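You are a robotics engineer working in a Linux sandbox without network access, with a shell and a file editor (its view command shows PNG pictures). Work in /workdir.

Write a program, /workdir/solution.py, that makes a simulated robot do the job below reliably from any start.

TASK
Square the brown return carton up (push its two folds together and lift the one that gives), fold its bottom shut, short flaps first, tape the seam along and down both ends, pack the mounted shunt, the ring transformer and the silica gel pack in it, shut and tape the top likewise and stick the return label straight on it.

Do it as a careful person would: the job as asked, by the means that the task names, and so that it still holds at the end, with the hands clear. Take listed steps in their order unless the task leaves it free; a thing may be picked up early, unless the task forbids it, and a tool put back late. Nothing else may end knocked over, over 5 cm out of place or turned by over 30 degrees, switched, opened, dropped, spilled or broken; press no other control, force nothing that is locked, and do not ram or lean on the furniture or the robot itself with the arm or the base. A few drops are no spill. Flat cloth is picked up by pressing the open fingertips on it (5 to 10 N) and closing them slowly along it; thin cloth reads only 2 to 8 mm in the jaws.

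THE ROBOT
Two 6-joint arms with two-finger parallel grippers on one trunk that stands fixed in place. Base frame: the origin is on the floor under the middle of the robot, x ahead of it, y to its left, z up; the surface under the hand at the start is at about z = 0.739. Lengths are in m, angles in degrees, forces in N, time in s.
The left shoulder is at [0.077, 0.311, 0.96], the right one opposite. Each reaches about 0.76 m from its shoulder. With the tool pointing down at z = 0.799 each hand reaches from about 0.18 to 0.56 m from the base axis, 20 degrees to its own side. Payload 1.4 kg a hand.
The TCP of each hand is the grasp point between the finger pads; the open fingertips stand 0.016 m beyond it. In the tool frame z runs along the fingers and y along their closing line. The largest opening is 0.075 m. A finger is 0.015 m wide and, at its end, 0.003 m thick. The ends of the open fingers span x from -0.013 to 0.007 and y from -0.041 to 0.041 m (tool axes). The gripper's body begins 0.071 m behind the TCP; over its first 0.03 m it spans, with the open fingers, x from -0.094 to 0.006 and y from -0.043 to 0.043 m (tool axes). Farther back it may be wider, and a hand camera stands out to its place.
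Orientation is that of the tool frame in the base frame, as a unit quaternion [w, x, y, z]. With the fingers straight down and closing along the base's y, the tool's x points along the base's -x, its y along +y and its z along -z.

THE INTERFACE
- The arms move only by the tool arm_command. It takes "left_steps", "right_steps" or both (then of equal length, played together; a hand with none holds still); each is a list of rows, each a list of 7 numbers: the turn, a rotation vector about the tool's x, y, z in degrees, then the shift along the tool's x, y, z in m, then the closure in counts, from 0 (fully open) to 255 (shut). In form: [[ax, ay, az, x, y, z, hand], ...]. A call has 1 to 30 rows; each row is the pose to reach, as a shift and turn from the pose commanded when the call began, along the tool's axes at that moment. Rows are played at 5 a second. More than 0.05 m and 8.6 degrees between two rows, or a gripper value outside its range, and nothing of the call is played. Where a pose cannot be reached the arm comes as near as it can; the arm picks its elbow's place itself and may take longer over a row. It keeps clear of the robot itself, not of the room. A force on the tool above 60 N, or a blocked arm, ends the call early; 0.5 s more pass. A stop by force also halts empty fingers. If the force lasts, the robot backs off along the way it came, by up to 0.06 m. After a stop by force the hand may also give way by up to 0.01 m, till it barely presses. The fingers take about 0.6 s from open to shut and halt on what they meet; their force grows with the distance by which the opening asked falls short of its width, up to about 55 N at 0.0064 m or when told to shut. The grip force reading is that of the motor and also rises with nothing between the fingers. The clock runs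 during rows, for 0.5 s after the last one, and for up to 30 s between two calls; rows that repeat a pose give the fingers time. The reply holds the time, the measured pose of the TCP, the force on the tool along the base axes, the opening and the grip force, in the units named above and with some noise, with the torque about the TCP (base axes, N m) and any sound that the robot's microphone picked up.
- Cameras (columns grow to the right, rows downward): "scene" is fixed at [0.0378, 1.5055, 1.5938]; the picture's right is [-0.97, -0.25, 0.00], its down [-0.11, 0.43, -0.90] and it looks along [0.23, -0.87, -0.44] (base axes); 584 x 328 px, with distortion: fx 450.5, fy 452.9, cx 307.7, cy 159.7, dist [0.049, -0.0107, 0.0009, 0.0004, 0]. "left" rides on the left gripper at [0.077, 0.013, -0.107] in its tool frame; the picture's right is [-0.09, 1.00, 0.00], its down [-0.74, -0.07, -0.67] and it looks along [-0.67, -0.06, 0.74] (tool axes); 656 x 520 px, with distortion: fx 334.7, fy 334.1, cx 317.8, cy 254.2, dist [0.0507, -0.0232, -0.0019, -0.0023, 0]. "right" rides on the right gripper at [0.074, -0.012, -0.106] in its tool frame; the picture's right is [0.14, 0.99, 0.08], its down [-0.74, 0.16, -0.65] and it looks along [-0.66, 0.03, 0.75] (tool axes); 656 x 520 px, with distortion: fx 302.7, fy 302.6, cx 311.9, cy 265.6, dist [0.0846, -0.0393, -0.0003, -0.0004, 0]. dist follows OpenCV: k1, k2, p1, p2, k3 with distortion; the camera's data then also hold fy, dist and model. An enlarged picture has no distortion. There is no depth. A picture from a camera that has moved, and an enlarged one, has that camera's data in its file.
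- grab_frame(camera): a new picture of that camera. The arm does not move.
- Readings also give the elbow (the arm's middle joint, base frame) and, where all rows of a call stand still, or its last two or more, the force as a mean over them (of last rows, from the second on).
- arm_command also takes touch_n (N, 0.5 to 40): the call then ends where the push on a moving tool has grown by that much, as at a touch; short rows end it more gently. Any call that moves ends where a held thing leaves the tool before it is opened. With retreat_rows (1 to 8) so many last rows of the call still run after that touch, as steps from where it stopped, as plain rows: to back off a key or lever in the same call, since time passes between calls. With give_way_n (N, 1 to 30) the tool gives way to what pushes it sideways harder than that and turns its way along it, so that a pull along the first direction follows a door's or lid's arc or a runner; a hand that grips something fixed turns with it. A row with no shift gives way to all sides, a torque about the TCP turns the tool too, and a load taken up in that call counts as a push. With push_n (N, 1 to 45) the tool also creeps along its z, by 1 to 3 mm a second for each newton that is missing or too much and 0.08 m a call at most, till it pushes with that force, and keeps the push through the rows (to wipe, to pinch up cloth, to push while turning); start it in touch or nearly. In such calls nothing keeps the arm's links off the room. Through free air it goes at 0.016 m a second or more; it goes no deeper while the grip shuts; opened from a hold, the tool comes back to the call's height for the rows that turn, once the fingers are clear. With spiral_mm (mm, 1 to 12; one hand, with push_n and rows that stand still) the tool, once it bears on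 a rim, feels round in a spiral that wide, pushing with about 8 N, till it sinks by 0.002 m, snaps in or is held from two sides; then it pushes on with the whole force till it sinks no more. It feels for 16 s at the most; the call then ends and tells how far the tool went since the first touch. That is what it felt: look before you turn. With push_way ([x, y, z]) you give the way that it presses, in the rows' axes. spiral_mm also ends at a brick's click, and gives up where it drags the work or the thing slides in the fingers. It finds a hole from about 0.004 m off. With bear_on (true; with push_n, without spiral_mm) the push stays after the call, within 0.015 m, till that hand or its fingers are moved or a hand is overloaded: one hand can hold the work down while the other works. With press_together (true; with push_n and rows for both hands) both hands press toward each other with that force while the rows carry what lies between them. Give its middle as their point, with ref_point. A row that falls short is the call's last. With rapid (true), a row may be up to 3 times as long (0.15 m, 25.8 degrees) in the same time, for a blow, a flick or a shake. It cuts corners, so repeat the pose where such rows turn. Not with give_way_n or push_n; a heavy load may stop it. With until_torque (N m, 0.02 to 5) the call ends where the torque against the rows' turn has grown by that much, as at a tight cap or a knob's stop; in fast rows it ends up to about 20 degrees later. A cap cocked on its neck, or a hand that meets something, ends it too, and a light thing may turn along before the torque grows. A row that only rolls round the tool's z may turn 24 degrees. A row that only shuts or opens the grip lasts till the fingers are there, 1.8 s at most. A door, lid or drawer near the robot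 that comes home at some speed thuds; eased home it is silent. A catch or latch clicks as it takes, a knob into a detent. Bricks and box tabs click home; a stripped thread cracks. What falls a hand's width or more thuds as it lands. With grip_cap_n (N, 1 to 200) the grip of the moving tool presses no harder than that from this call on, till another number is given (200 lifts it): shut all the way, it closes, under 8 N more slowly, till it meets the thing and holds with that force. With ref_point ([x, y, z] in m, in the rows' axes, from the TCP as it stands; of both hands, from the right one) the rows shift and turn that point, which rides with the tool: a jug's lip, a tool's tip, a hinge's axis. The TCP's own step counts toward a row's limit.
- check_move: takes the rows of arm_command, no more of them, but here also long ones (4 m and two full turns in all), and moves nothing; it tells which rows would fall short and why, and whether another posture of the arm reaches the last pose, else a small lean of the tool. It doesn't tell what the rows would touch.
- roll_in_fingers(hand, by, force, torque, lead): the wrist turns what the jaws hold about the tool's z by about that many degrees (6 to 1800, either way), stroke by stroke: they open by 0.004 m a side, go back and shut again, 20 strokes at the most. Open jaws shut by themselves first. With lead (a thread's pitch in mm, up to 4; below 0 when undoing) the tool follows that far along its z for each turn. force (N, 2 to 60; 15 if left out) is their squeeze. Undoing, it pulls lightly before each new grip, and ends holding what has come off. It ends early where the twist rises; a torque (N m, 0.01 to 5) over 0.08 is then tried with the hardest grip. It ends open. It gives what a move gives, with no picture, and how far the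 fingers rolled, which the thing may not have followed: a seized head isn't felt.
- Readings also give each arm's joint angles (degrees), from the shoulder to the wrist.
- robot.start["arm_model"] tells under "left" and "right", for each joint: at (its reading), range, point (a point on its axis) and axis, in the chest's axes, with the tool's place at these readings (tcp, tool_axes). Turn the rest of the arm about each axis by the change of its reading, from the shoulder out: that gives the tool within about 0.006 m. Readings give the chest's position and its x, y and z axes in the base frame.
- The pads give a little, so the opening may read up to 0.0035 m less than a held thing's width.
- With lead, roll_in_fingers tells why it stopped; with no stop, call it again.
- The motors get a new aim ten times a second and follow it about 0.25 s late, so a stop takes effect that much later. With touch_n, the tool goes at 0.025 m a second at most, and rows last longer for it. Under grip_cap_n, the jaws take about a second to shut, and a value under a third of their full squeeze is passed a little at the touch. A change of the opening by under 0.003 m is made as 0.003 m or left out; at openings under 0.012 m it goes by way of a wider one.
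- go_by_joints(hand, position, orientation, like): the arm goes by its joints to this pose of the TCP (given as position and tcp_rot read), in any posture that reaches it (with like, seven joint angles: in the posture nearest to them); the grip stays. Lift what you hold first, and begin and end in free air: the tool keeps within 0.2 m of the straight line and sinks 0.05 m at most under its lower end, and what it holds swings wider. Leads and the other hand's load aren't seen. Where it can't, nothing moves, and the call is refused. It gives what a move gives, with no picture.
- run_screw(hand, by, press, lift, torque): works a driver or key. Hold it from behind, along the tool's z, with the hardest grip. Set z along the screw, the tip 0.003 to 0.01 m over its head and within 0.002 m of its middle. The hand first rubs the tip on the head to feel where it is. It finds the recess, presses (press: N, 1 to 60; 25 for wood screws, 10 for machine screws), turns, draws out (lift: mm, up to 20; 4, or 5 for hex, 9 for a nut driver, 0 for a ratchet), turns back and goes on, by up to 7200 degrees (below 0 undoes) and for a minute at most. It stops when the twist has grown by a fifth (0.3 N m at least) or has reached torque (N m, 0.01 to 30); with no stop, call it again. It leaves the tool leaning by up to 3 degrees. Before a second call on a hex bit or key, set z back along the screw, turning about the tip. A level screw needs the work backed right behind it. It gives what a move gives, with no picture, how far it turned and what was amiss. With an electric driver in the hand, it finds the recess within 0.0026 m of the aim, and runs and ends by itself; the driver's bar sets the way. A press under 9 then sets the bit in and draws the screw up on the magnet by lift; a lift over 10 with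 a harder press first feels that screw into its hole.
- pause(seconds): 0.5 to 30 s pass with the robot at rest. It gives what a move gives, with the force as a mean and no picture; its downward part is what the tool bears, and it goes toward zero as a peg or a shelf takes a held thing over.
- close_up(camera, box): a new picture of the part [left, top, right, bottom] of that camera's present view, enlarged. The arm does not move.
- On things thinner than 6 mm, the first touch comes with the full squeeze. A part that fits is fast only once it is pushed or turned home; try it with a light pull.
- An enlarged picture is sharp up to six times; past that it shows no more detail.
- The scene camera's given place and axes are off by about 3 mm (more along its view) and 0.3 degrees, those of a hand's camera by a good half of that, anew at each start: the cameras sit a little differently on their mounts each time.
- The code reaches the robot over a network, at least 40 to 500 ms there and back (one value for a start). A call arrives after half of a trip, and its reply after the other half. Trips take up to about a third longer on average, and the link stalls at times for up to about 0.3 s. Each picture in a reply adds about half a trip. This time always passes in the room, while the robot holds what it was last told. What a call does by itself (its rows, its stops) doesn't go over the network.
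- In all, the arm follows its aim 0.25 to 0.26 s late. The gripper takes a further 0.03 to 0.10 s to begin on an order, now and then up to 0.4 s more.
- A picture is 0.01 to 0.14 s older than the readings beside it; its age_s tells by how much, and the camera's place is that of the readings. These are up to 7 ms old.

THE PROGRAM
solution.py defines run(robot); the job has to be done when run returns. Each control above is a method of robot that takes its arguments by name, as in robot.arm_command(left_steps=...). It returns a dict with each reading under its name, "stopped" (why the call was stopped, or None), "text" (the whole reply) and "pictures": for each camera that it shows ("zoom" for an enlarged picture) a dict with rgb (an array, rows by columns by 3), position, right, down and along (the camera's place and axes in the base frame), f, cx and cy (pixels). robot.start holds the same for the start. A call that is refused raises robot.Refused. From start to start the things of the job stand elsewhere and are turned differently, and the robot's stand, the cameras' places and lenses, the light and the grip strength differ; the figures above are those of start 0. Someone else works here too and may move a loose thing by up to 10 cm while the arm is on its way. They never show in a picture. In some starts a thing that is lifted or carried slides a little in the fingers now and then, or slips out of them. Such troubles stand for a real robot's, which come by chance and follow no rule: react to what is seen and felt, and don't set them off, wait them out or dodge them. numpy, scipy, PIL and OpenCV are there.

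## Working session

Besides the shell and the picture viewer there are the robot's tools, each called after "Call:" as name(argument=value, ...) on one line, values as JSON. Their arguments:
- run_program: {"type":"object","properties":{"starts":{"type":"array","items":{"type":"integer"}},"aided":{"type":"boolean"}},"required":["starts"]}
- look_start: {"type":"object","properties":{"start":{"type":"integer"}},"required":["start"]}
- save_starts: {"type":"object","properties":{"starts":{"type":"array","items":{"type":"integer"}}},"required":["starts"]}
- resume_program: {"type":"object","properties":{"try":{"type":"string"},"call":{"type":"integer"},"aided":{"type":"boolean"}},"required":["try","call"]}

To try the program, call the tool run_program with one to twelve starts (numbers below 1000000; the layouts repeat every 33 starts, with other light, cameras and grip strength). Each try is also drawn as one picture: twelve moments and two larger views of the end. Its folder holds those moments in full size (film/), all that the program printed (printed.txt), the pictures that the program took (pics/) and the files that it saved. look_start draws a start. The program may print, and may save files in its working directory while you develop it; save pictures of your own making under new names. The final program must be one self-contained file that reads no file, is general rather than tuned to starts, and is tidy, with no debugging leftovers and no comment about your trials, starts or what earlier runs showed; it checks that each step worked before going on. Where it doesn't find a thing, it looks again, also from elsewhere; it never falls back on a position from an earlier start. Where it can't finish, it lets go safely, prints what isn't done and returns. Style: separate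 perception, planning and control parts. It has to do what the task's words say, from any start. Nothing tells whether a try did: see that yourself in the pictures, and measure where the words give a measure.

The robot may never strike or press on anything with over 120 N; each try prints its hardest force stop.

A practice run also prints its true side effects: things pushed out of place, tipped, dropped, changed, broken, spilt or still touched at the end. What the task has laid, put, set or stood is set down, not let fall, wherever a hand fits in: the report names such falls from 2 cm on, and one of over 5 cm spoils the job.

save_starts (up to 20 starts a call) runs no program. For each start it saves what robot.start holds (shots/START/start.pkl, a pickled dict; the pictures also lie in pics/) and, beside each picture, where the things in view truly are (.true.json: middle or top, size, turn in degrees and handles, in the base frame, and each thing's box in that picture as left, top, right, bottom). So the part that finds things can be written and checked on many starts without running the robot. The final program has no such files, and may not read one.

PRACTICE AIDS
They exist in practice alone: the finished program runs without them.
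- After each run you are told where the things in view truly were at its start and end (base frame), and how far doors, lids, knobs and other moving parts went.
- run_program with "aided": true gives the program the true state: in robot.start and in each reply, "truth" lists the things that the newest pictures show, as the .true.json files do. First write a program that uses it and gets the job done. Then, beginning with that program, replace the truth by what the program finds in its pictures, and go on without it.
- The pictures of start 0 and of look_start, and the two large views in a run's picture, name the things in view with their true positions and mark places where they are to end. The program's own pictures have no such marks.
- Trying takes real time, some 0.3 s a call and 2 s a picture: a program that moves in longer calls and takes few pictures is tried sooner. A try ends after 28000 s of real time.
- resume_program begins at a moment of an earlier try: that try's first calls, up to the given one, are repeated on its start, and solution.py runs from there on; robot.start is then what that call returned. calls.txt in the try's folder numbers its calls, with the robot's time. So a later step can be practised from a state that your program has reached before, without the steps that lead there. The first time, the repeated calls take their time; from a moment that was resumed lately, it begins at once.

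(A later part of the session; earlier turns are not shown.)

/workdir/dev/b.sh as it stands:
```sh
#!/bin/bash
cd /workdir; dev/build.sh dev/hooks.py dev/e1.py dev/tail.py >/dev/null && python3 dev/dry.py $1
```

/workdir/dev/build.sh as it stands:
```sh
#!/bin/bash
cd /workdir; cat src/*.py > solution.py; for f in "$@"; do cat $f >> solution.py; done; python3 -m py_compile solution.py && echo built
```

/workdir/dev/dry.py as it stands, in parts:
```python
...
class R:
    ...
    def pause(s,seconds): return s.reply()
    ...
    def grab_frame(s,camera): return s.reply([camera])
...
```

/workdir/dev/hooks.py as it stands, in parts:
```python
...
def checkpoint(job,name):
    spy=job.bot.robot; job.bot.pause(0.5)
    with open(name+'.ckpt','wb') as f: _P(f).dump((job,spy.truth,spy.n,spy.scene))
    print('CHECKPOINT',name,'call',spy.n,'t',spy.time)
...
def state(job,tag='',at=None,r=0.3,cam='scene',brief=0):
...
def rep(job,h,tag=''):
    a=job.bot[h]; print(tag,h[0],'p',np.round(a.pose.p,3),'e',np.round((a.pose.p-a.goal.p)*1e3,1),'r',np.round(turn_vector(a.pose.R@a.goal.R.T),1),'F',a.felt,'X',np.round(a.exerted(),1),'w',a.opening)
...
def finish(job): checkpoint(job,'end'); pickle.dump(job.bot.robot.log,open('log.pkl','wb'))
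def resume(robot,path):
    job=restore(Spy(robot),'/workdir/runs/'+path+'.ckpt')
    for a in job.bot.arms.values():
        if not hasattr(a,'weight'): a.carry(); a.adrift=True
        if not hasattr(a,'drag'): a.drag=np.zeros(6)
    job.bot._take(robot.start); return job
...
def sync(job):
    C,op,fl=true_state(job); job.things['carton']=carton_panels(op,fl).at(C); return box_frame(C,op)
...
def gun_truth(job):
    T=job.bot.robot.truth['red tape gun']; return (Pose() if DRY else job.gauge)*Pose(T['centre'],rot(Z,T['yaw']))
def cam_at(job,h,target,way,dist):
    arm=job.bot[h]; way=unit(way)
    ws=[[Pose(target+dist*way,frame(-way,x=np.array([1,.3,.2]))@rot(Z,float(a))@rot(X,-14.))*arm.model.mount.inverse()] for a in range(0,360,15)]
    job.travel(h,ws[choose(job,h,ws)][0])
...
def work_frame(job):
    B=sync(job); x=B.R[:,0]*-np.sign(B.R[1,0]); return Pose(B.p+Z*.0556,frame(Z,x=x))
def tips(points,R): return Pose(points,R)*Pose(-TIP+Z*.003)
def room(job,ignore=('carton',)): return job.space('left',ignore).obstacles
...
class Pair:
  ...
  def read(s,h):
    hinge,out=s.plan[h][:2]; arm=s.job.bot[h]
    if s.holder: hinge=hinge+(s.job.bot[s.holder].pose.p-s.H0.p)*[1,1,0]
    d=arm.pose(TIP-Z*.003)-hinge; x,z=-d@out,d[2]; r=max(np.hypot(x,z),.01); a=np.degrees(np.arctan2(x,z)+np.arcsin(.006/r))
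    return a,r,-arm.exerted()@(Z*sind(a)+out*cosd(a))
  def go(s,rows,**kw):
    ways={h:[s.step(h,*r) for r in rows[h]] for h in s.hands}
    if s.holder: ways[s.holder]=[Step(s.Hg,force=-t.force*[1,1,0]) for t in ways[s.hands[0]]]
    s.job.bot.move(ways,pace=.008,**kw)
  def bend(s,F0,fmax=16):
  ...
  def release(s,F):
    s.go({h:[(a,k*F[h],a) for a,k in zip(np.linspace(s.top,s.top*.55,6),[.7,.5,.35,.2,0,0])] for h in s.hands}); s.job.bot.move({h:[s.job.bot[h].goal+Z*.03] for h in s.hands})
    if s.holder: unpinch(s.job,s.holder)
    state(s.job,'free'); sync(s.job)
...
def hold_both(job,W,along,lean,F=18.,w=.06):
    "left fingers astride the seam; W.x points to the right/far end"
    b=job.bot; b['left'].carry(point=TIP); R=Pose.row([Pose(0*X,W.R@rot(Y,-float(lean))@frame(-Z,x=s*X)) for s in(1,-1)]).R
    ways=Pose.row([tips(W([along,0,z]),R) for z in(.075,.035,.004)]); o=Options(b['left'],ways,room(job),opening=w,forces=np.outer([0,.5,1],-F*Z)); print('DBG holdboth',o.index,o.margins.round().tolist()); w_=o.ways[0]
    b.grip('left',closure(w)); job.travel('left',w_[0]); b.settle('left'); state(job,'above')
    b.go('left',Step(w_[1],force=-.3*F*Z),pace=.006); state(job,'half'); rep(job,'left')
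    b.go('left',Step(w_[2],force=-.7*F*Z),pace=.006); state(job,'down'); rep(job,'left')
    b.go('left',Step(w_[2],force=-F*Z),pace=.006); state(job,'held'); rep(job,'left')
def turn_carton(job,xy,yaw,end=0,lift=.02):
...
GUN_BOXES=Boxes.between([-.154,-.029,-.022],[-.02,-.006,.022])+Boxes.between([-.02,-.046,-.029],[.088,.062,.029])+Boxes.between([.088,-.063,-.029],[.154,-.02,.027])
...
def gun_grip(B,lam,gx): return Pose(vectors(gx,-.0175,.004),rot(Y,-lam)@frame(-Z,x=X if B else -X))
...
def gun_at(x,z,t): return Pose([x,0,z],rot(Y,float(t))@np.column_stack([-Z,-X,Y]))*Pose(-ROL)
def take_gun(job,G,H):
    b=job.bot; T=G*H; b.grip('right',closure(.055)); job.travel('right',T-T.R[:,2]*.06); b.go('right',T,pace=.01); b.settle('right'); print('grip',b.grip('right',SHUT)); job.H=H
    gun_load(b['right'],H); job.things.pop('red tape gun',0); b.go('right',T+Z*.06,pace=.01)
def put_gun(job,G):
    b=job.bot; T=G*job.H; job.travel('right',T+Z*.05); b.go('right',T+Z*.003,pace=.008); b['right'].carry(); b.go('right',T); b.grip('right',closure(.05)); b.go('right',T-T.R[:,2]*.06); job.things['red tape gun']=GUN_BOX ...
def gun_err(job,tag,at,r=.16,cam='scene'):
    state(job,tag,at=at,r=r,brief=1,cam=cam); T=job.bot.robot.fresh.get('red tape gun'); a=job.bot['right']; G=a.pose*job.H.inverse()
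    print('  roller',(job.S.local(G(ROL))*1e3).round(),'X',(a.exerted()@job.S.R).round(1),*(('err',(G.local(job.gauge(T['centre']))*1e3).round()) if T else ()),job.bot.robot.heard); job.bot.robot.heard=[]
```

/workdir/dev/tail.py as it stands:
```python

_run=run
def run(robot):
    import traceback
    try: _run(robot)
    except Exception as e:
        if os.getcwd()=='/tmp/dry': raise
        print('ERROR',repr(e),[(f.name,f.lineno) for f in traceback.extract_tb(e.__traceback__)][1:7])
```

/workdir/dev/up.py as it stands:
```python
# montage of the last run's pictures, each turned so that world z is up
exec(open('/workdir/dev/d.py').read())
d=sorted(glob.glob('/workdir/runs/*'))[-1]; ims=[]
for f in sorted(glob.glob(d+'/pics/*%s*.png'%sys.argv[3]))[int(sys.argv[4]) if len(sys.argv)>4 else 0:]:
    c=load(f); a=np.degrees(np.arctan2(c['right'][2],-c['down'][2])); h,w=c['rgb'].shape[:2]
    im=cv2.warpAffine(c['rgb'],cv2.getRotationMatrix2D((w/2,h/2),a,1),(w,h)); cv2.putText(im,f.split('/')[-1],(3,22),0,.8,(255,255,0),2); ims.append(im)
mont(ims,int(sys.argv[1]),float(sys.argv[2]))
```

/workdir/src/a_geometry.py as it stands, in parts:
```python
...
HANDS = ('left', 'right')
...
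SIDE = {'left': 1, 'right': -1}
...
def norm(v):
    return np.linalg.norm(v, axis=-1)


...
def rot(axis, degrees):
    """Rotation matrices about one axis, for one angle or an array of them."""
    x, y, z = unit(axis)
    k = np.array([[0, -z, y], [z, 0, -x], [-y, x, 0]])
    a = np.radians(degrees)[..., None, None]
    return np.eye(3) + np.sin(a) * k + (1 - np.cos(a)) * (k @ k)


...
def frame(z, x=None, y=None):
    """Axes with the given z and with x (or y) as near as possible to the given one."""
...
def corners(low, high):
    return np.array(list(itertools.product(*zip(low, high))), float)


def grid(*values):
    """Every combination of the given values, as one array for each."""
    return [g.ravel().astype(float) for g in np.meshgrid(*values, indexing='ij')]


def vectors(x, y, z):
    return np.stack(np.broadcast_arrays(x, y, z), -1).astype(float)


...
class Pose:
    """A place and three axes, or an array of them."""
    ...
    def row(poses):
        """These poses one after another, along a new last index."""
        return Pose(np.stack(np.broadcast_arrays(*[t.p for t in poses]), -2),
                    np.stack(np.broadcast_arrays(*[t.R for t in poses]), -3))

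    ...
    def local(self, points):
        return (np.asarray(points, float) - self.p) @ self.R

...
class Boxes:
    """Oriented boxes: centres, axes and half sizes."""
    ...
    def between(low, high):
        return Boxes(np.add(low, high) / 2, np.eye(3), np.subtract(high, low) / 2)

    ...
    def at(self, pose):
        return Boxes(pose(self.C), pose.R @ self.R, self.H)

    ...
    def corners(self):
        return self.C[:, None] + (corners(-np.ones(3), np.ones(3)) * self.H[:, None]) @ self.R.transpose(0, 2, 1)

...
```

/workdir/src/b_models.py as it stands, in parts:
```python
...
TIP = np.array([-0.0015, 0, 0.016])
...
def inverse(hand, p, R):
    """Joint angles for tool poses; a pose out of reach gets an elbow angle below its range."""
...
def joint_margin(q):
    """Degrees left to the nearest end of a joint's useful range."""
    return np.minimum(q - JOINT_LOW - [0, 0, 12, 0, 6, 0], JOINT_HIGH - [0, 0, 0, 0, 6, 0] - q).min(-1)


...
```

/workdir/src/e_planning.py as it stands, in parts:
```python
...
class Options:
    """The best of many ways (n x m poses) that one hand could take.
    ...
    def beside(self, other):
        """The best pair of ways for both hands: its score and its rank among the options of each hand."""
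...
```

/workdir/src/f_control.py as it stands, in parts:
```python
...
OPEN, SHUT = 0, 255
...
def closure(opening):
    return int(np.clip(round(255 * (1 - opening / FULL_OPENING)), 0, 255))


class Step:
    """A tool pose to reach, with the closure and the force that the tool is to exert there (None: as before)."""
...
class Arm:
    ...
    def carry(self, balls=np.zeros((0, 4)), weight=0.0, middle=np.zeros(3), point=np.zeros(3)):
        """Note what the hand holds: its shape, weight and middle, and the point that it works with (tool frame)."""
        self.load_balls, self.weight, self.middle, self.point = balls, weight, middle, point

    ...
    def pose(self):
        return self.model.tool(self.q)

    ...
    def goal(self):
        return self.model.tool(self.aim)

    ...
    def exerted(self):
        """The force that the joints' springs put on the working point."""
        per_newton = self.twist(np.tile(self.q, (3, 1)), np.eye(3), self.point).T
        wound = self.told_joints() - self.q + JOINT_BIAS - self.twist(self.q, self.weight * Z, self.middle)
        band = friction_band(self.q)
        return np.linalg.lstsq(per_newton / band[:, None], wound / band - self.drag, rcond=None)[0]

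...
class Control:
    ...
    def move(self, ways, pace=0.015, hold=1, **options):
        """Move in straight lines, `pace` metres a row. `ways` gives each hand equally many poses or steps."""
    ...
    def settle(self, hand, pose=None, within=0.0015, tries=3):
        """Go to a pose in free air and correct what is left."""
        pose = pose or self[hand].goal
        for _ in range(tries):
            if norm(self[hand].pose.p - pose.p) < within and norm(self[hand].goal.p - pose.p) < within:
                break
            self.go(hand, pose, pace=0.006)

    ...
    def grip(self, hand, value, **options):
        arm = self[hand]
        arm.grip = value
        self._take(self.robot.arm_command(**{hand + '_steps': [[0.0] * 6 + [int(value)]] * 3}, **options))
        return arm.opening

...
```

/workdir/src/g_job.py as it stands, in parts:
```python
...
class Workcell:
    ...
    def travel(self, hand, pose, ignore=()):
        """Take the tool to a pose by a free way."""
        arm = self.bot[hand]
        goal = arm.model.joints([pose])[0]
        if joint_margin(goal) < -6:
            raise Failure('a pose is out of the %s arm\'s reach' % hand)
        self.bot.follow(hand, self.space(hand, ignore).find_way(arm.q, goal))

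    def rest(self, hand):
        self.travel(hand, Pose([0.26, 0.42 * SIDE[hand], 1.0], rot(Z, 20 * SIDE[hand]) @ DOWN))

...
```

```bash
cd /workdir && cat >> dev/hooks.py <<'E'
def steady_pose(job,S,t1):
    b=job.bot; H=job.H
    P=S*Pose.row([gun_at(*a) for a in [(-.06,.012,0),(0,.012,t1/3),(.05,.012,t1*2/3),(.1,.012,t1),(.126,.012,t1),(.126,-.055,t1)]]); Fs=np.array([[0,0,-5]]*4+[[0,0,0],[-5,0,0]])@S.R.T
    R=Options(b['right'],(P*H)[None],room(job),opening=.022,forces=Fs,keep=1)
    sx,az,el,sp=grid((-.04,0,.04),range(90,151,10),(35,45,55,65),range(0,360,30))
    T=S*tips(vectors(sx,-.06,.003),rot(Z,az+0.)@rot(Y,90+el)@rot(Z,sp))
    L=Options(b['left'],Pose.row([T+Z*.04]+[T]*5),room(job),job.things['carton'],forces=np.outer([0,1,1,1,1,1],-13*Z),bare=.02,keep=200)
    s,i,j=R.beside(L); k=L.index[j]; print('DBG steady',sx[k],az[k],el[k],sp[k]); return T[k]
def tape(job,F=5.,t1=45):
    b=job.bot; S,H=job.S,job.H; off=np.zeros(3); a=b['right']
    def roll(x,z,t,fx,fz,tries=3,show=1):
        f=np.array([fx,0,fz],float); free=f==0
        for i in range(tries):
            b.go('right',Step(S*(gun_at(x,z,t)+off*free)*H,force=S.R@f),pace=.005)
            e=([x,0,z]-S.local(a.pose(a.point)))*free
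            if norm(e)<.004 or tries==1: break
            off[free]=np.clip(off+.7*e,-.02,.02)[free]
        if show: gun_err(job,str(i),S([x,0,0]),.13)
    roll(-.133,-.05,0,0,0,show=0); roll(-.125,-.05,0,F,0)
    roll(-.125,-.004,0,F,0); roll(-.125,.008,0,F,0,1); off[2]=0
    roll(-.104,.011,0,0,-F,1); roll(-.05,.011,0,0,-F); checkpoint(job,'third')
    T=steady_pose(job,S,t1); b.go('left',Step(b['left'].goal,force=0*Z),b['left'].goal+S.R@[.04,0,.04]); b.grip('left',SHUT); job.travel('left',T+Z*.04)
    b.go('left',T+Z*.005); b.settle('left'); b.go('left',Step(T,force=-3*Z),Step(T,force=-13*Z)); rep(job,'left')
    roll(.106,.011,t1,0,-F); roll(.122,.011,t1,0,-F,1); off[0]=0
    roll(.125,-.01,t1,-F,0,1); roll(.125,-.05,t1,-F,0); checkpoint(job,'down')
    for t in(38,32,26): roll(.125,-.05,t,-F,0,1)
    roll(.145,-.05,30,0,0,1)
E
cat > dev/e1.py <<'E'
def run(robot):
    job=resume(robot,'040_start9/end'); b=job.bot
    job.things['beyond reach']=Boxes.between([.78,-1,.7],[1.2,1,1.03]); job.things['feeder']=Boxes([.583,-.44,.78],rot(Z,-127.),[.055,.07,.04])
    state(job); turn_carton(job,np.array([.45,0]),-32); W=work_frame(job)
    p=Pair(job,W,0,93); F=p.bend(5.); b.pause(2); p.release(F); job.rest('right'); state(job); W=work_frame(job); checkpoint(job,'long')
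    hold_both(job,W,-.04,32,F=15); W=work_frame(job); S=job.S=W*Pose(Z*.002,rot(Z,180.))
    if DRY: job.things['carton']=job.things['carton'][:4]
    G=gun_truth(job); job.things['red tape gun']=GUN_BOXES.at(G); take_gun(job,G,gun_grip(0,25.,-.055))
    G=Pose([.43,-.3,G.p[2]],rot(Z,95.)); put_gun(job,G); b.robot.grab_frame(camera='right'); G2=G if DRY else gun_truth(job)
    H=gun_grip(1,15.,-.055); take_gun(job,G2,H)
    job.travel('right',S*gun_at(-.155,-.05,0)*H); checkpoint(job,'ready'); print('\n'*2000)
    tape(job)
    finish(job)
E
dev/b.sh
```

```text
DBG turn left [ 29. 125.  45.]
DBG pair [ 46. 142.  15.] [ 43. 144.  28.] 0.029
DBG [ 0.5997 -0.3747 -0.7071] 30.0 30.0
DBG [ 0.  0. -1.] 35.0 35.0
DBG holdboth [1] [[35.0, 144.0, inf]]
DBG pair [40. 25. inf] [ 42. 132.  14.] 0.025
DBG steady 0.0 140.0 45.0 300.0
DRY OK t=192
```

```bash
cd /workdir && sed -i "s/; print('\\\\n'\*2000)//" dev/e1.py && dev/b.sh | tail -1
```

```text
DRY OK t=192
```

Call:
resume_program(try="040_start9", call=184, aided=true)

```text
start 9: the program ran to its end; ended at 629 s after 112 calls; force stops 0; side effects: ret carton back bottom is still touched; ret gun is still touched; picture: runs/046_start9/film.png
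truly, at the start (base frame, m): brown return carton middle [0.489, 0.125, 0.747], turned -80.0 degrees; mounted shunt middle [0.491, 0.417, 0.76], turned -88.0 degrees; brown return carton inside top [0.441, 0.117, 0.824], turned -80.0 degrees; ring transformer middle [0.707, 0.185, 0.764], turned -98.0 degrees; silica gel pack middle [0.705, 0.329, 0.761], turned 49.0 degrees; return label middle [0.583, -0.429, 0.821], turned -127.0 degrees; brown return carton back bottom flap middle [0.423, -0.038, 0.757], turned to 0.0 degrees (shut 90.0, open 0.0); brown return carton left bottom flap middle [0.395, 0.145, 0.754], turned to 0.0 degrees (shut 90.0, open 0.0); brown return carton front bottom flap middle [0.397, 0.109, 0.747], turned to 0.0 degrees (shut 90.0, open 0.0); brown return carton back wall middle [0.515, -0.022, 0.757], turned to 178.0 degrees (shut 90.0, open 0.0); brown return carton left wall middle [0.483, 0.16, 0.754], turned to 2.0 degrees (shut 90.0, open 0.0); brown return carton left top flap middle [0.572, 0.175, 0.754], turned to 0.0 degrees (shut 90.0, open 0.0); brown return carton back top flap middle [0.608, -0.006, 0.757], turned to 0.0 degrees (shut 90.0, open 0.0); brown return carton front top flap middle [0.582, 0.142, 0.747], turned to 0.0 degrees (shut 90.0, open 0.0); red tape gun middle [0.594, -0.266, 0.775], turned -14.0 degrees
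truly, at the end (base frame, m): brown return carton middle [0.413, -0.062, 0.877], turned -32.0 degrees; mounted shunt middle [0.491, 0.417, 0.76], turned -88.0 degrees; brown return carton inside top [0.453, 0.004, 0.927], turned -32.0 degrees; ring transformer middle [0.707, 0.185, 0.764], turned -98.0 degrees; silica gel pack middle [0.705, 0.329, 0.761], turned 49.0 degrees; return label middle [0.583, -0.429, 0.821], turned -127.0 degrees; brown return carton back bottom flap middle [0.479, 0.033, 0.933], turned to 90.4 degrees (shut 90.0, open 0.0); brown return carton left bottom flap middle [0.392, 0.039, 0.927], turned to 92.7 degrees (shut 90.0, open 0.0); red tape gun middle [0.308, 0.096, 1.027], turned -32.0 degrees; brown return carton back wall middle [0.499, 0.066, 0.877], turned to 92.5 degrees (shut 90.0, open 0.0); brown return carton front bottom flap middle [0.433, -0.029, 0.933], turned to 90.3 degrees (shut 90.0, open 0.0); brown return carton left wall middle [0.361, 0.061, 0.877], turned to 87.5 degrees (shut 90.0, open 0.0); brown return carton right bottom flap middle [0.52, -0.035, 0.926], turned to 94.6 degrees (shut 90.0, open 0.0); brown return carton back top flap middle [0.499, 0.066, 0.783], turned to -0.1 degrees (shut 90.0, open 0.0); brown return carton right wall middle [0.551, -0.057, 0.877], turned to 87.5 degrees (shut 90.0, open 0.0); brown return carton left top flap middle [0.361, 0.061, 0.787], turned to 0.0 degrees (shut 90.0, open 0.0)
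truly, parts that move: brown return carton back bottom flap turns from 90 (shut) to 0 (open) degrees: 0 at the start, 0 to 90.4 on the way, 90.4 at the end; brown return carton left bottom flap turns from 90 (shut) to 0 (open) degrees: 0 at the start, 0 to 92.9 on the way, 92.7 at the end; brown return carton front bottom flap turns from 90 (shut) to 0 (open) degrees: 0 at the start, -1.7 to 90.4 on the way, 90.3 at the end; brown return carton back wall turns from 90 (shut) to 0 (open) degrees: 178 at the start, 89.6 to 178 on the way, 92.5 at the end; brown return carton left wall turns from 90 (shut) to 0 (open) degrees: 2 at the start, 2 to 90.4 on the way, 87.5 at the end; brown return carton left top flap turns from 90 (shut) to 0 (open) degrees: 0 at the start, 0 to 0 on the way, 0 at the end; brown return carton back top flap turns from 90 (shut) to 0 (open) degrees: 0 at the start, -0.1 to 4.5 on the way, -0.1 at the end; brown return carton front top flap turns from 90 (shut) to 0 (open) degrees: 0 at the start, -2.2 to 1.3 on the way, 1 at the end
.0 Bw=92.6 Lw=87.4 Rw=87.4
 l p [0.412 0.026 0.95 ] e [-4.3  3.9  4.2] r [ 0.7  0.8 -0.1] F [-1.7  1.6 18. ] X [  3.6  -2.6 -18.2] w 0.0589
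STATE held [0.413, -0.061, 0.877] -32.0 90 Bb=90.4 Fb=90.4 Lb=92.8 Rb=94.6 Bt=0.6 Ft=0.7 Lt=0.0 Bw=92.6 Lw=87.4 Rw=87.4
 l p [0.411 0.026 0.949] e [-5.5  3.9  3. ] r [ 0.6  1.  -0.1] F [-2.7  2.4 18.6] X [  2.5  -1.8 -20.4] w 0.0589
grip 0.0218
grip 0.0218
CHECKPOINT ready call 251 t 553.8
NOTE 253 heard rip
STATE 0 [0.413, -0.061, 0.877] -32.0 90 Bb=90.4 Fb=90.4 Ft=1.0  roller [-124.    0.  -53.] X [ 4.9 -0.4 -0.5] err [3. 3. 2.] ['rip']
STATE 1 [0.413, -0.061, 0.877] -32.0 90 Bb=90.4 Fb=90.4 Ft=1.0  roller [-122.    3.   -6.] X [ 5.2 -1.1 -0.9] err [1. 4. 2.] ['rip']
STATE 0 [0.413, -0.061, 0.877] -32.0 90 Bb=90.4 Fb=90.4 Ft=1.0  roller [-44.   7.  12.] X [-0.5  1.4  0.5] err [ 1. -1.  0.] ['rip']
STATE 0 [0.413, -0.061, 0.877] -32.0 90 Bb=90.4 Fb=90.4 Ft=1.0  roller [-83.  -1.  12.] X [-0.8 -0.6 -6.1] err [ 1. -2.  1.] ['rip']
STATE 2 [0.413, -0.061, 0.877] -32.0 90 Bb=90.4 Fb=90.4 Ft=1.0  roller [-46.   1.  12.] X [ 0.8  1.2 -4.8] err [1. 0. 1.] ['rip', 'rip']
CHECKPOINT third call 266 t 573.8
DBG pair [40. 29. inf] [ 18. 122.  12.] 0.026
DBG steady 0.04 120.0 45.0 300.0
 l p [0.454 0.078 0.947] e [0.4 0.9 1.5] r [ 0.3 -0.4  0.1] F [ 4.9 -0.6 15.1] X [ -0.3  -0.4 -12.2] w 0.0
STATE 2 [0.413, -0.062, 0.877] -32.0 90 Bb=90.4 Fb=90.4 Bt=-0.1  roller [121.   2. -28.] X [-2.1 -0.6  0.2] err [-1. -6. -0.] ['rip, rip, rip, rip', 'rip, rip, rip, rip']
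STATE 0 [0.413, -0.062, 0.877] -32.0 90 Bb=90.4 Fb=90.4 Bt=-0.1  roller [124.   9. -30.] X [-1.   0.4 -0.1] err [ 0. -3.  0.] ['snap']
STATE 0 [0.413, -0.062, 0.877] -32.0 90 Bb=90.4 Fb=90.4 Bt=-0.1  roller [119.   2. -13.] X [-4.  -0.1  0.9] err [-2. -5.  0.] []
STATE 1 [0.413, -0.062, 0.877] -32.0 90 Bb=90.4 Fb=90.4 Bt=-0.1  roller [119.  -2. -49.] X [-4.6 -1.3 -1.3] err [-2. -5. -0.] ['rip, rip']
CHECKPOINT down call 287 t 617.6
STATE 0 [0.413, -0.062, 0.877] -32.0 90 Bb=90.4 Fb=90.3 Bt=-0.1  roller [119.  -2. -49.] X [-6.  -2.4 -2.8] err [-2. -7.  0.] ['snap']
STATE 0 [0.413, -0.062, 0.877] -32.0 90 Bb=90.4 Fb=90.3 Bt=-0.1  roller [121.  -4. -48.] X [-6.2 -3.  -3.4] err [-1. -7.  0.] []
STATE 0 [0.413, -0.062, 0.877] -32.0 90 Bb=90.4 Fb=90.3 Bt=-0.1  roller [123.  -7. -46.] X [-5.9 -2.5 -3.3] err [-1. -7.  1.] []
STATE 0 [0.413, -0.062, 0.877] -32.0 90 Bb=90.4 Fb=90.3 Bt=-0.1  roller [145.  -2. -53.] X [-0.2 -0.7 -0.6] err [ 1. -3.  1.] []
CHECKPOINT end call 296 t 628.6
```

```bash
cd /workdir && python3 dev/up.py 4 0.75 zoom -12
```

```text
(no output)
```

View /workdir/dev/m.png

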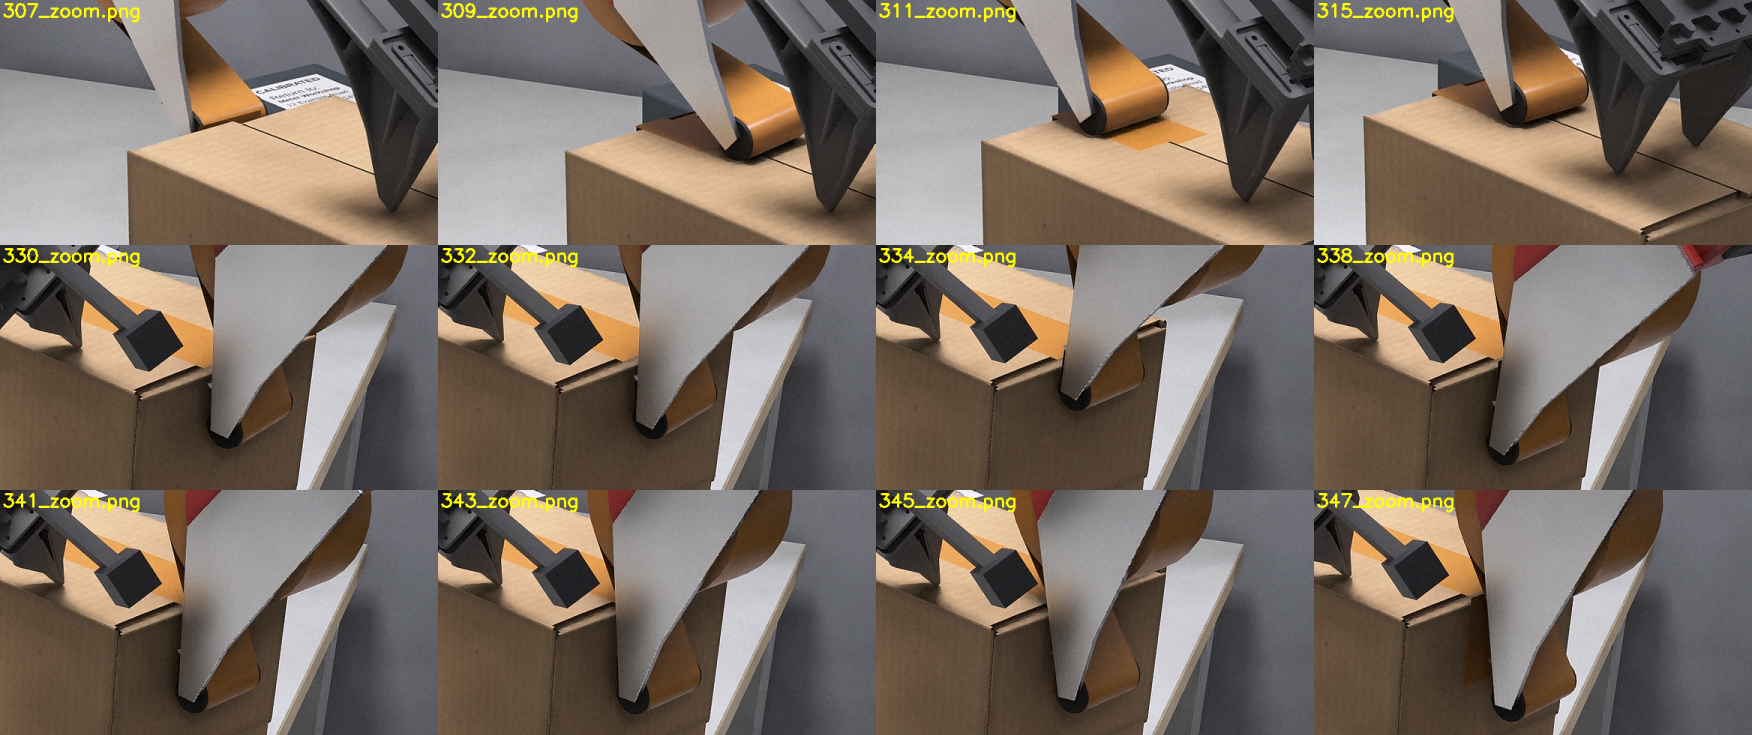

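```bash
cd /workdir
python3 - <<'E'
s=open('dev/hooks.py').read()
a=s.index("    roll(-.133,-.05,0,0,0,show=0)")
s=s[:a]+'''    roll(-.133,-.052,0,0,0,show=0); roll(-.125,-.052,0,F,0)
    roll(-.125,-.014,0,F,0); roll(-.126,-.014,0,0,0,1,0); off[:]=0; roll(-.132,.018,0,0,0,1,0); roll(-.1,.016,0,0,0,show=0)
    roll(-.1,.011,0,0,-F,1); roll(-.04,.011,0,0,-F,1); checkpoint(job,'third')
    T=steady_pose(job,S,t1); b.go('left',Step(b['left'].goal,force=0*Z),b['left'].goal+S.R@[.04,0,.04]); b.grip('left',SHUT); job.travel('left',T+Z*.04)
    b.go('left',T+Z*.005); b.settle('left'); b.go('left',Step(T,force=-3*Z),Step(T,force=-13*Z)); rep(job,'left')
    roll(.06,.011,20,0,-F); roll(.098,.011,20,0,-F); roll(.098,.012,20,0,0,1,0); off[:]=0
    roll(.11,.022,t1,0,0,1,0); roll(.136,.018,t1,0,0,1,0); roll(.132,-.016,t1,0,0)
    roll(.125,-.016,t1,-F,0,1); roll(.125,-.052,t1,-F,0); checkpoint(job,'down')
    for t in(45,39,33): roll(.125,-.052,t,-F,0,1)
    roll(.125,-.052,36,0,0,1,0); roll(.15,-.05,40,0,0,1)
'''
s=s.replace("def tape(job,F=5.,t1=45)","def tape(job,F=5.,t1=53)")
open('dev/hooks.py','w').write(s)
E
cat > dev/e1.py <<'E'
def run(robot):
    job=resume(robot,'046_start9/ready'); b=job.bot; S=job.S
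    tape(job)
    b.go('left',Step(b['left'].goal,force=0*Z),b['left'].goal+Z*.04); put_gun(job,Pose([.43,-.33,.7743],rot(Z,95.))); job.rest('right')
    cam_at(job,'left',S([.11,0,-.01]),S.R@[.6,-.6,.5],.25); state(job,'',S([.11,0,-.01]),.08,'left'); job.rest('left')
    cam_at(job,'right',S([-.11,0,-.01]),S.R@[-.3,.8,.5],.25); state(job,'',S([-.11,0,-.01]),.08,'right'); job.rest('right')
    finish(job)
E
dev/b.sh
```

```text
DBG pair [40. 10. inf] [ 18. 122.  12.] 0.028
DBG steady 0.04 120.0 45.0 300.0
CHOOSE left 18 of 24 margin 31.7 gap 0.084 [[23.0, -3.0, 103.0, 56.0, 67.0, -49.0], [23.0, -3.0, 103.0, 56.0, 67.0, -49.0]]
CHOOSE right 8 of 24 margin 23.5 gap 0.041 [[14.0, 7.0, 110.0, 17.0, 58.0, -94.0], [14.0, 7.0, 110.0, 17.0, 58.0, -94.0]]
DRY OK t=149
```

Call:
resume_program(try="046_start9", call=251, aided=true)

```text
start 9: the program ran to its end; ended at 690 s after 64 calls; force stops 0; side effects: none; picture: runs/047_start9/film.png
truly, at the start (base frame, m): brown return carton middle [0.489, 0.125, 0.747], turned -80.0 degrees; mounted shunt middle [0.491, 0.417, 0.76], turned -88.0 degrees; brown return carton inside top [0.441, 0.117, 0.824], turned -80.0 degrees; ring transformer middle [0.707, 0.185, 0.764], turned -98.0 degrees; silica gel pack middle [0.705, 0.329, 0.761], turned 49.0 degrees; return label middle [0.583, -0.429, 0.821], turned -127.0 degrees; brown return carton back bottom flap middle [0.423, -0.038, 0.757], turned to 0.0 degrees (shut 90.0, open 0.0); brown return carton left bottom flap middle [0.395, 0.145, 0.754], turned to 0.0 degrees (shut 90.0, open 0.0); brown return carton front bottom flap middle [0.397, 0.109, 0.747], turned to 0.0 degrees (shut 90.0, open 0.0); brown return carton back wall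 middle [0.515, -0.022, 0.757], turned to 178.0 degrees (shut 90.0, open 0.0); brown return carton left wall middle [0.483, 0.16, 0.754], turned to 2.0 degrees (shut 90.0, open 0.0); brown return carton left top flap middle [0.572, 0.175, 0.754], turned to 0.0 degrees (shut 90.0, open 0.0); brown return carton back top flap middle [0.608, -0.006, 0.757], turned to 0.0 degrees (shut 90.0, open 0.0); brown return carton front top flap middle [0.582, 0.142, 0.747], turned to 0.0 degrees (shut 90.0, open 0.0); red tape gun middle [0.594, -0.266, 0.775], turned -14.0 degrees
truly, at the end (base frame, m): brown return carton middle [0.413, -0.062, 0.877], turned -32.0 degrees; mounted shunt middle [0.491, 0.417, 0.76], turned -88.0 degrees; brown return carton inside top [0.454, 0.004, 0.927], turned -32.0 degrees; ring transformer middle [0.707, 0.185, 0.764], turned -98.0 degrees; silica gel pack middle [0.705, 0.329, 0.761], turned 49.0 degrees; return label middle [0.583, -0.429, 0.821], turned -127.0 degrees; red tape gun middle [0.437, -0.321, 0.775], turned 95.0 degrees; brown return carton left wall middle [0.361, 0.061, 0.877], turned to 87.5 degrees (shut 90.0, open 0.0); label feeder middle [0.603, -0.445, 0.783], turned -127.0 degrees; brown return carton left bottom flap middle [0.393, 0.039, 0.927], turned to 92.7 degrees (shut 90.0, open 0.0); brown return carton front bottom flap middle [0.433, -0.029, 0.933], turned to 90.3 degrees (shut 90.0, open 0.0); brown return carton left top flap middle [0.361, 0.061, 0.787], turned to 0.0 degrees (shut 90.0, open 0.0); brown return carton front top flap middle [0.414, -0.061, 0.783], turned to 1.2 degrees (shut 90.0, open 0.0); brown return carton back wall middle [0.499, 0.066, 0.877], turned to 92.5 degrees (shut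 90.0, open 0.0)
truly, parts that move: brown return carton back bottom flap turns from 90 (shut) to 0 (open) degrees: 0 at the start, 0 to 90.4 on the way, 90.4 at the end; brown return carton left bottom flap turns from 90 (shut) to 0 (open) degrees: 0 at the start, 0 to 92.9 on the way, 92.7 at the end; brown return carton front bottom flap turns from 90 (shut) to 0 (open) degrees: 0 at the start, -1.7 to 90.4 on the way, 90.3 at the end; brown return carton back wall turns from 90 (shut) to 0 (open) degrees: 178 at the start, 89.6 to 178 on the way, 92.5 at the end; brown return carton left wall turns from 90 (shut) to 0 (open) degrees: 2 at the start, 2 to 90.4 on the way, 87.5 at the end; brown return carton left top flap turns from 90 (shut) to 0 (open) degrees: 0 at the start, 0 to 0 on the way, 0 at the end; brown return carton back top flap turns from 90 (shut) to 0 (open) degrees: 0 at the start, 0 to 4.5 on the way, 0.1 at the end; brown return carton front top flap turns from 90 (shut) to 0 (open) degrees: 0 at the start, -2.2 to 1.3 on the way, 1.2 at the end
STATE 0 [0.413, -0.061, 0.877] -32.0 90 Bb=90.4 Fb=90.4 Ft=1.0  roller [-123.    1.  -55.] X [ 4.8 -0.8 -1.1] err [3. 3. 2.] []
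NOTE 255 heard rip, rip
STATE 1 [0.413, -0.061, 0.877] -32.0 90 Bb=90.4 Fb=90.4 Ft=1.0  roller [-122.    3.  -15.] X [ 4.8 -2.2 -2.4] err [1. 3. 2.] ['rip, rip']
STATE 0 [0.413, -0.061, 0.877] -32.0 90 Bb=90.4 Fb=90.4 Ft=1.0  roller [-100.   -1.   12.] X [-0.3  0.2 -4.9] err [ 1. -1.  1.] ['rip']
STATE 0 [0.413, -0.061, 0.877] -32.0 90 Bb=90.4 Fb=90.4 Ft=1.0  roller [-50.  -1.  12.] X [ 0.6 -0.1 -4.7] err [ 0. -0.  0.] ['rip, rip']
CHECKPOINT third call 265 t 575.3
DBG pair [40. 10. inf] [ 18. 122.  12.] 0.028
DBG steady 0.04 120.0 45.0 300.0
 l p [0.45  0.078 0.947] e [-3.6  1.   1.3] r [ 0.1  1.2 -0.1] F [-0.1  0.3 12.2] X [  0.3  -1.  -14.2] w 0.0
STATE 0 [0.413, -0.061, 0.877] -32.0 90 Bb=90.4 Fb=90.4 Bt=0.2  roller [58. -0. 12.] X [-0.  -0.6 -5.6] err [ 1. -1.  1.] ['rip, rip, rip, rip, rip', 'rip']
STATE 0 [0.413, -0.061, 0.877] -32.0 90 Bb=90.4 Fb=90.4 Bt=0.2  roller [96.  0. 11.] X [ 0.4  1.  -5.1] err [ 0. -1.  1.] ['rip']
STATE 0 [0.413, -0.061, 0.877] -32.0 90 Bb=90.4 Fb=90.4 Bt=0.2  roller [135.  -0. -13.] X [-1.3 -2.3  0. ] err [-2. -3.  0.] []
STATE 0 [0.413, -0.061, 0.877] -32.0 90 Bb=90.4 Fb=90.4 Bt=0.2  roller [119.   5. -14.] X [-5.5 -2.5 -0.9] err [-2. -6.  0.] ['rip']
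STATE 1 [0.413, -0.061, 0.877] -32.0 90 Bb=90.4 Fb=90.3 Bt=0.2  roller [119.   3. -52.] X [-5.3 -2.2 -1.7] err [-3. -5. -1.] ['rip']
CHECKPOINT down call 289 t 623.9
STATE 0 [0.413, -0.061, 0.877] -32.0 90 Bb=90.4 Fb=90.3 Bt=0.2  roller [118.   0. -53.] X [-5.6 -1.7 -1.6] err [-3. -5. -0.] []
STATE 0 [0.413, -0.061, 0.877] -32.0 90 Bb=90.4 Fb=90.3 Bt=0.2  roller [118.  -1. -53.] X [-6.1 -2.6 -2.9] err [-2. -7.  1.] ['snap']
STATE 0 [0.413, -0.061, 0.877] -32.0 90 Bb=90.4 Fb=90.3 Bt=0.3  roller [121.  -3. -53.] X [-5.5 -1.5 -2.1] err [-2. -7.  0.] []
STATE 0 [0.413, -0.061, 0.877] -32.0 90 Bb=90.4 Fb=90.3 Bt=0.2  roller [152.  -3. -57.] X [-0.2 -0.1  0.2] err [ 1. -3.  1.] []
STATE  [0.413, -0.062, 0.877] -32.0 90 Bb=90.4 Fb=90.3 Lb=92.7 Rb=94.6 Bt=0.1 Ft=1.2 Lt=0.0 Bw=92.5 Lw=87.5
STATE  [0.413, -0.062, 0.877] -32.0 90 Bb=90.4 Fb=90.3 Lb=92.7 Rb=94.6 Ft=1.2 Rt=-0.0 Bw=92.5 Lw=87.5 Rw=87.5
CHECKPOINT end call 315 t 689.4
```

```bash
cd /workdir && head -5 runs/047_start9/printed.txt; python3 dev/up.py 3 1 zoom -3
```

```text
STATE 0 [0.413, -0.061, 0.877] -32.0 90 Bb=90.4 Fb=90.4 Ft=1.0  roller [-123.    1.  -55.] X [ 4.8 -0.8 -1.1] err [3. 3. 2.] []
NOTE 255 heard rip, rip
STATE 1 [0.413, -0.061, 0.877] -32.0 90 Bb=90.4 Fb=90.4 Ft=1.0  roller [-122.    3.  -15.] X [ 4.8 -2.2 -2.4] err [1. 3. 2.] ['rip, rip']
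STATE 0 [0.413, -0.061, 0.877] -32.0 90 Bb=90.4 Fb=90.4 Ft=1.0  roller [-100.   -1.   12.] X [-0.3  0.2 -4.9] err [ 1. -1.  1.] ['rip']
STATE 0 [0.413, -0.061, 0.877] -32.0 90 Bb=90.4 Fb=90.4 Ft=1.0  roller [-50.  -1.  12.] X [ 0.6 -0.1 -4.7] err [ 0. -0.  0.] ['rip, rip']
```

View /workdir/dev/m.png

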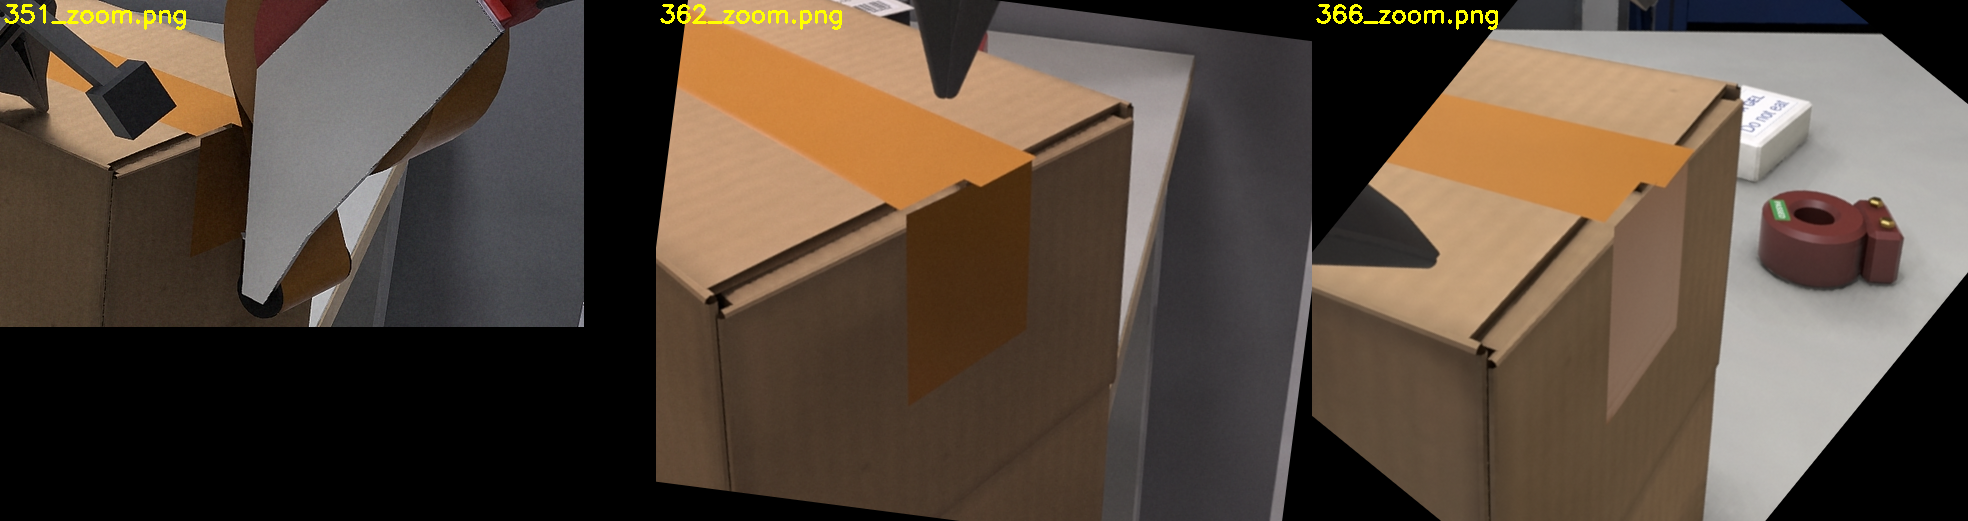

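```bash
cd /workdir
cat >> dev/hooks.py <<'E'
def flip(job,F=10.,w=.06):
    b=job.bot; W=work_frame(job); A=W*Pose([0,0,-.07]); n=W.R[:,1]; P=job.things['carton'].at(A.inverse())
    for a in b.arms.values(): a.carry(point=TIP)
    best=[]
    for sg in(1,-1):
        hi=job.table+.19-A.p[2]; way=[A,A]+[A*Pose(R=rot(Y,sg*float(a)))+Z*hi for a in range(0,181,30)]; way+=[way[-1]+Z*(job.table-P.at(way[-1]).corners()[...,2].min())]*2
        work=[P.at(B) for B in way]; back=np.r_[.03,np.zeros(len(way)-2),.03]; Fs=np.outer(back==0,F*n)
        sp,tw=grid((0,180),(-15,0,15)); G=Pose([0,-.079,0],frame(Y,x=X)@rot(Z,sp+tw))*Pose(-TIP)
        R=Options(b['right'],Pose.row([B*G-n*d for B,d in zip(way,back)]),room(job),work,abs(tw)/100,w,Fs)
        az,el,sp=grid(range(0,360,15),(25,35,45,55),range(0,360,30)); G=tips([0,.084,0],rot(Y,az)@rot(X,el)@frame(-Y,x=X)@rot(Z,sp))
        L=Options(b['left'],Pose.row([Pose(B.p,A.R)*G+n*d for B,d in zip(way,back)]),room(job),work,el/100,0,-Fs)
        s,i,j=R.beside(L); best.append((s,R.ways[i],L.ways[j],Fs))
    _,r,l,Fs=max(best,key=lambda t:t[0]); ways={'right':r,'left':l}
    for h in HANDS: b.grip(h,closure(w*(h=='right'))); job.travel(h,ways[h][0]); b.settle(h,ways[h][1]+SIDE[h]*n*.005)
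    def to(ks,f=1,**kw): b.move({h:[Step(ways[h][k],force=-SIDE[h]*f*F*n) for k in ks] for h in HANDS},**kw)
    def show(t): state(job,t,at=A.p,r=.25,brief=1); print([((b[h].pose.p-b[h].goal.p)@W.R*1e3).round() for h in HANDS],[(b[h].exerted()@W.R).round(1) for h in HANDS])
    to([1],0); to([1]); show('squeezed'); to([2],pace=.008); show('lifted'); to([3,4],pace=.012); show('60'); to([5,6],pace=.012); show('120'); to([7,8],pace=.012); show('180'); to([9],pace=.008); show('down'); to([9],0); to([10],0); show('free')
E
cat > dev/e1.py <<'E'
def run(robot):
    job=resume(robot,'047_start9/end'); b=job.bot; state(job)
    flip(job)
    for h in HANDS: sync(job); job.rest(h)
    state(job); finish(job)
E
dev/b.sh
```

```text
DBG pair [-40. -27.  40.] [15. 26. 35.] 0.096
DBG pair [-47. -35.  40.] [15. 26. 35.] 0.094
  File "solution.py", line 1342, in run
    try: _run(robot)
  File "solution.py", line 1335, in run
    flip(job)
  File "solution.py", line 1329, in flip
    for h in HANDS: b.grip(h,closure(w*(h=='right'))); job.travel(h,ways[h][0]); b.settle(h,ways[h][1]+SIDE[h]*n*.005)
  File "solution.py", line 1012, in travel
    raise Failure('a pose is out of the %s arm\'s reach' % hand)
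sol.Failure: a pose is out of the right arm's reach
```

```bash
cd /workdir && cat > dev/t.py <<'E'
exec(open('/workdir/dev/d.py').read())
for x,y in((.40,0),(.45,0),(.45,.08),(.5,0)):
  for yaw in(-90,-70,-50,-32,-15):
    A=Pose([x,y,.74+.117],rot(Z,float(yaw))); out=[]
    for sg,sp in((1,0),(1,180),(-1,0),(-1,180)):
      for l0,l1 in itertools.product((-30,0,30),repeat=2):
        way=[A,A]+[A*Pose(R=rot(Y,sg*float(a)))+Z*.07 for a in range(0,181,30)]; way+=[way[-1]-Z*.115]*2; back=np.r_[.02,np.zeros(len(way)-2),.02]
        q=np.array([inverse('right',T.p,T.R) for B,d,l in zip(way,back,np.linspace(l0,l1,11)) for T in [B*Pose([0,-.079-d,0],rot(Z,l)@frame(Y,x=X)@rot(Z,float(sp)))*Pose(-TIP)]]); out.append((round(joint_margin(q).min()),l0,l1,q.min(0).round(),q.max(0).round()))
    print(x,y,yaw,max(o[0] for o in out if o[1]==0==o[2]),*max(out,key=lambda o:o[0]))
E
python3 dev/t.py
```

```text
0.4 0 -90 -27 -27 0 0 [  73.   24.  124. -115.  163.  -90.] [ 80.  67. 153. -78. 170.  90.]
0.4 0 -70 -53 -34 -30 30 [  64.   12.  124. -122.  136.  -90.] [ 78.  67. 165. -64. 178.  90.]
0.4 0 -50 -60 -35 30 30 [  12.  -14.  140. -123.   32.  -90.] [ 73.  70. 154. -13. 153.  90.]
0.4 0 -32 -57 -36 30 -30 [   6.   10.  130. -124.    8.  -90.] [ 23.  67. 168. -69.  53.  90.]
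0.4 0 -15 -38 -38 0 0 [   3.   21.  132. -126.   18.  -90.] [ 14.  67. 160. -83.  29.  90.]
0.45 0 -90 -23 -23 0 0 [  63.   26.  120. -111.  153.  -90.] [ 72.  67. 149. -76. 162.  90.]
0.45 0 -70 -42 -25 -30 30 [  54.   16.  121. -113.  126.  -90.] [ 70.  67. 159. -66. 170.  90.]
0.45 0 -50 -47 -25 -30 -30 [  10.   -5.  132. -113.   30.  -90.] [ 63.  68. 147. -15. 143.  90.]
0.45 0 -32 -40 -25 30 -30 [   5.   17.  118. -113.    7.  -90.] [ 19.  67. 157. -63.  49.  90.]
0.45 0 -15 -24 -24 0 0 [   3.   26.  120. -112.   18.  -90.] [ 12.  67. 149. -76.  27.  90.]
0.45 0.08 -90 -7 -7 0 0 [ 69.  35. 100. -95. 159. -90.] [ 76.  71. 131. -65. 166.  90.]
0.45 0.08 -70 -23 -13 -30 30 [  62.   26.  106. -101.  134.  -90.] [ 73.  67. 143. -55. 173.  90.]
0.45 0.08 -50 -31 -14 30 30 [  24.    6.  120. -102.   44.  -90.] [ 69.  67. 137. -15. 149.  90.]
0.45 0.08 -32 -28 -16 30 -30 [  17.   21.  114. -104.   19.  -90.] [ 34.  68. 149. -65.  64.  90.]
0.45 0.08 -15 -18 -18 0 0 [  15.   29.  116. -106.   30.  -90.] [ 26.  68. 143. -74.  41.  90.]
0.5 0 -90 -18 -18 0 0 [  55.   29.  115. -106.  145.  -90.] [ 65.  68. 143. -73. 155.  90.]
0.5 0 -70 -31 -18 -30 30 [  45.   20.  116. -106.  117.  -90.] [ 63.  68. 152. -65. 163.  90.]
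0.5 0 -50 -33 -18 -30 -30 [   8.    4.  121. -106.   28.  -90.] [ 54.  67. 141. -15. 134.  90.]
0.5 0 -32 -26 -15 30 -30 [   4.   24.  105. -103.    6.  -90.] [ 16.  70. 146. -57.  47.  90.]
0.5 0 -15 -12 -12 0 0 [   2.   32.  107. -100.   17.  -90.] [ 10.  69. 137. -69.  25.  90.]
```

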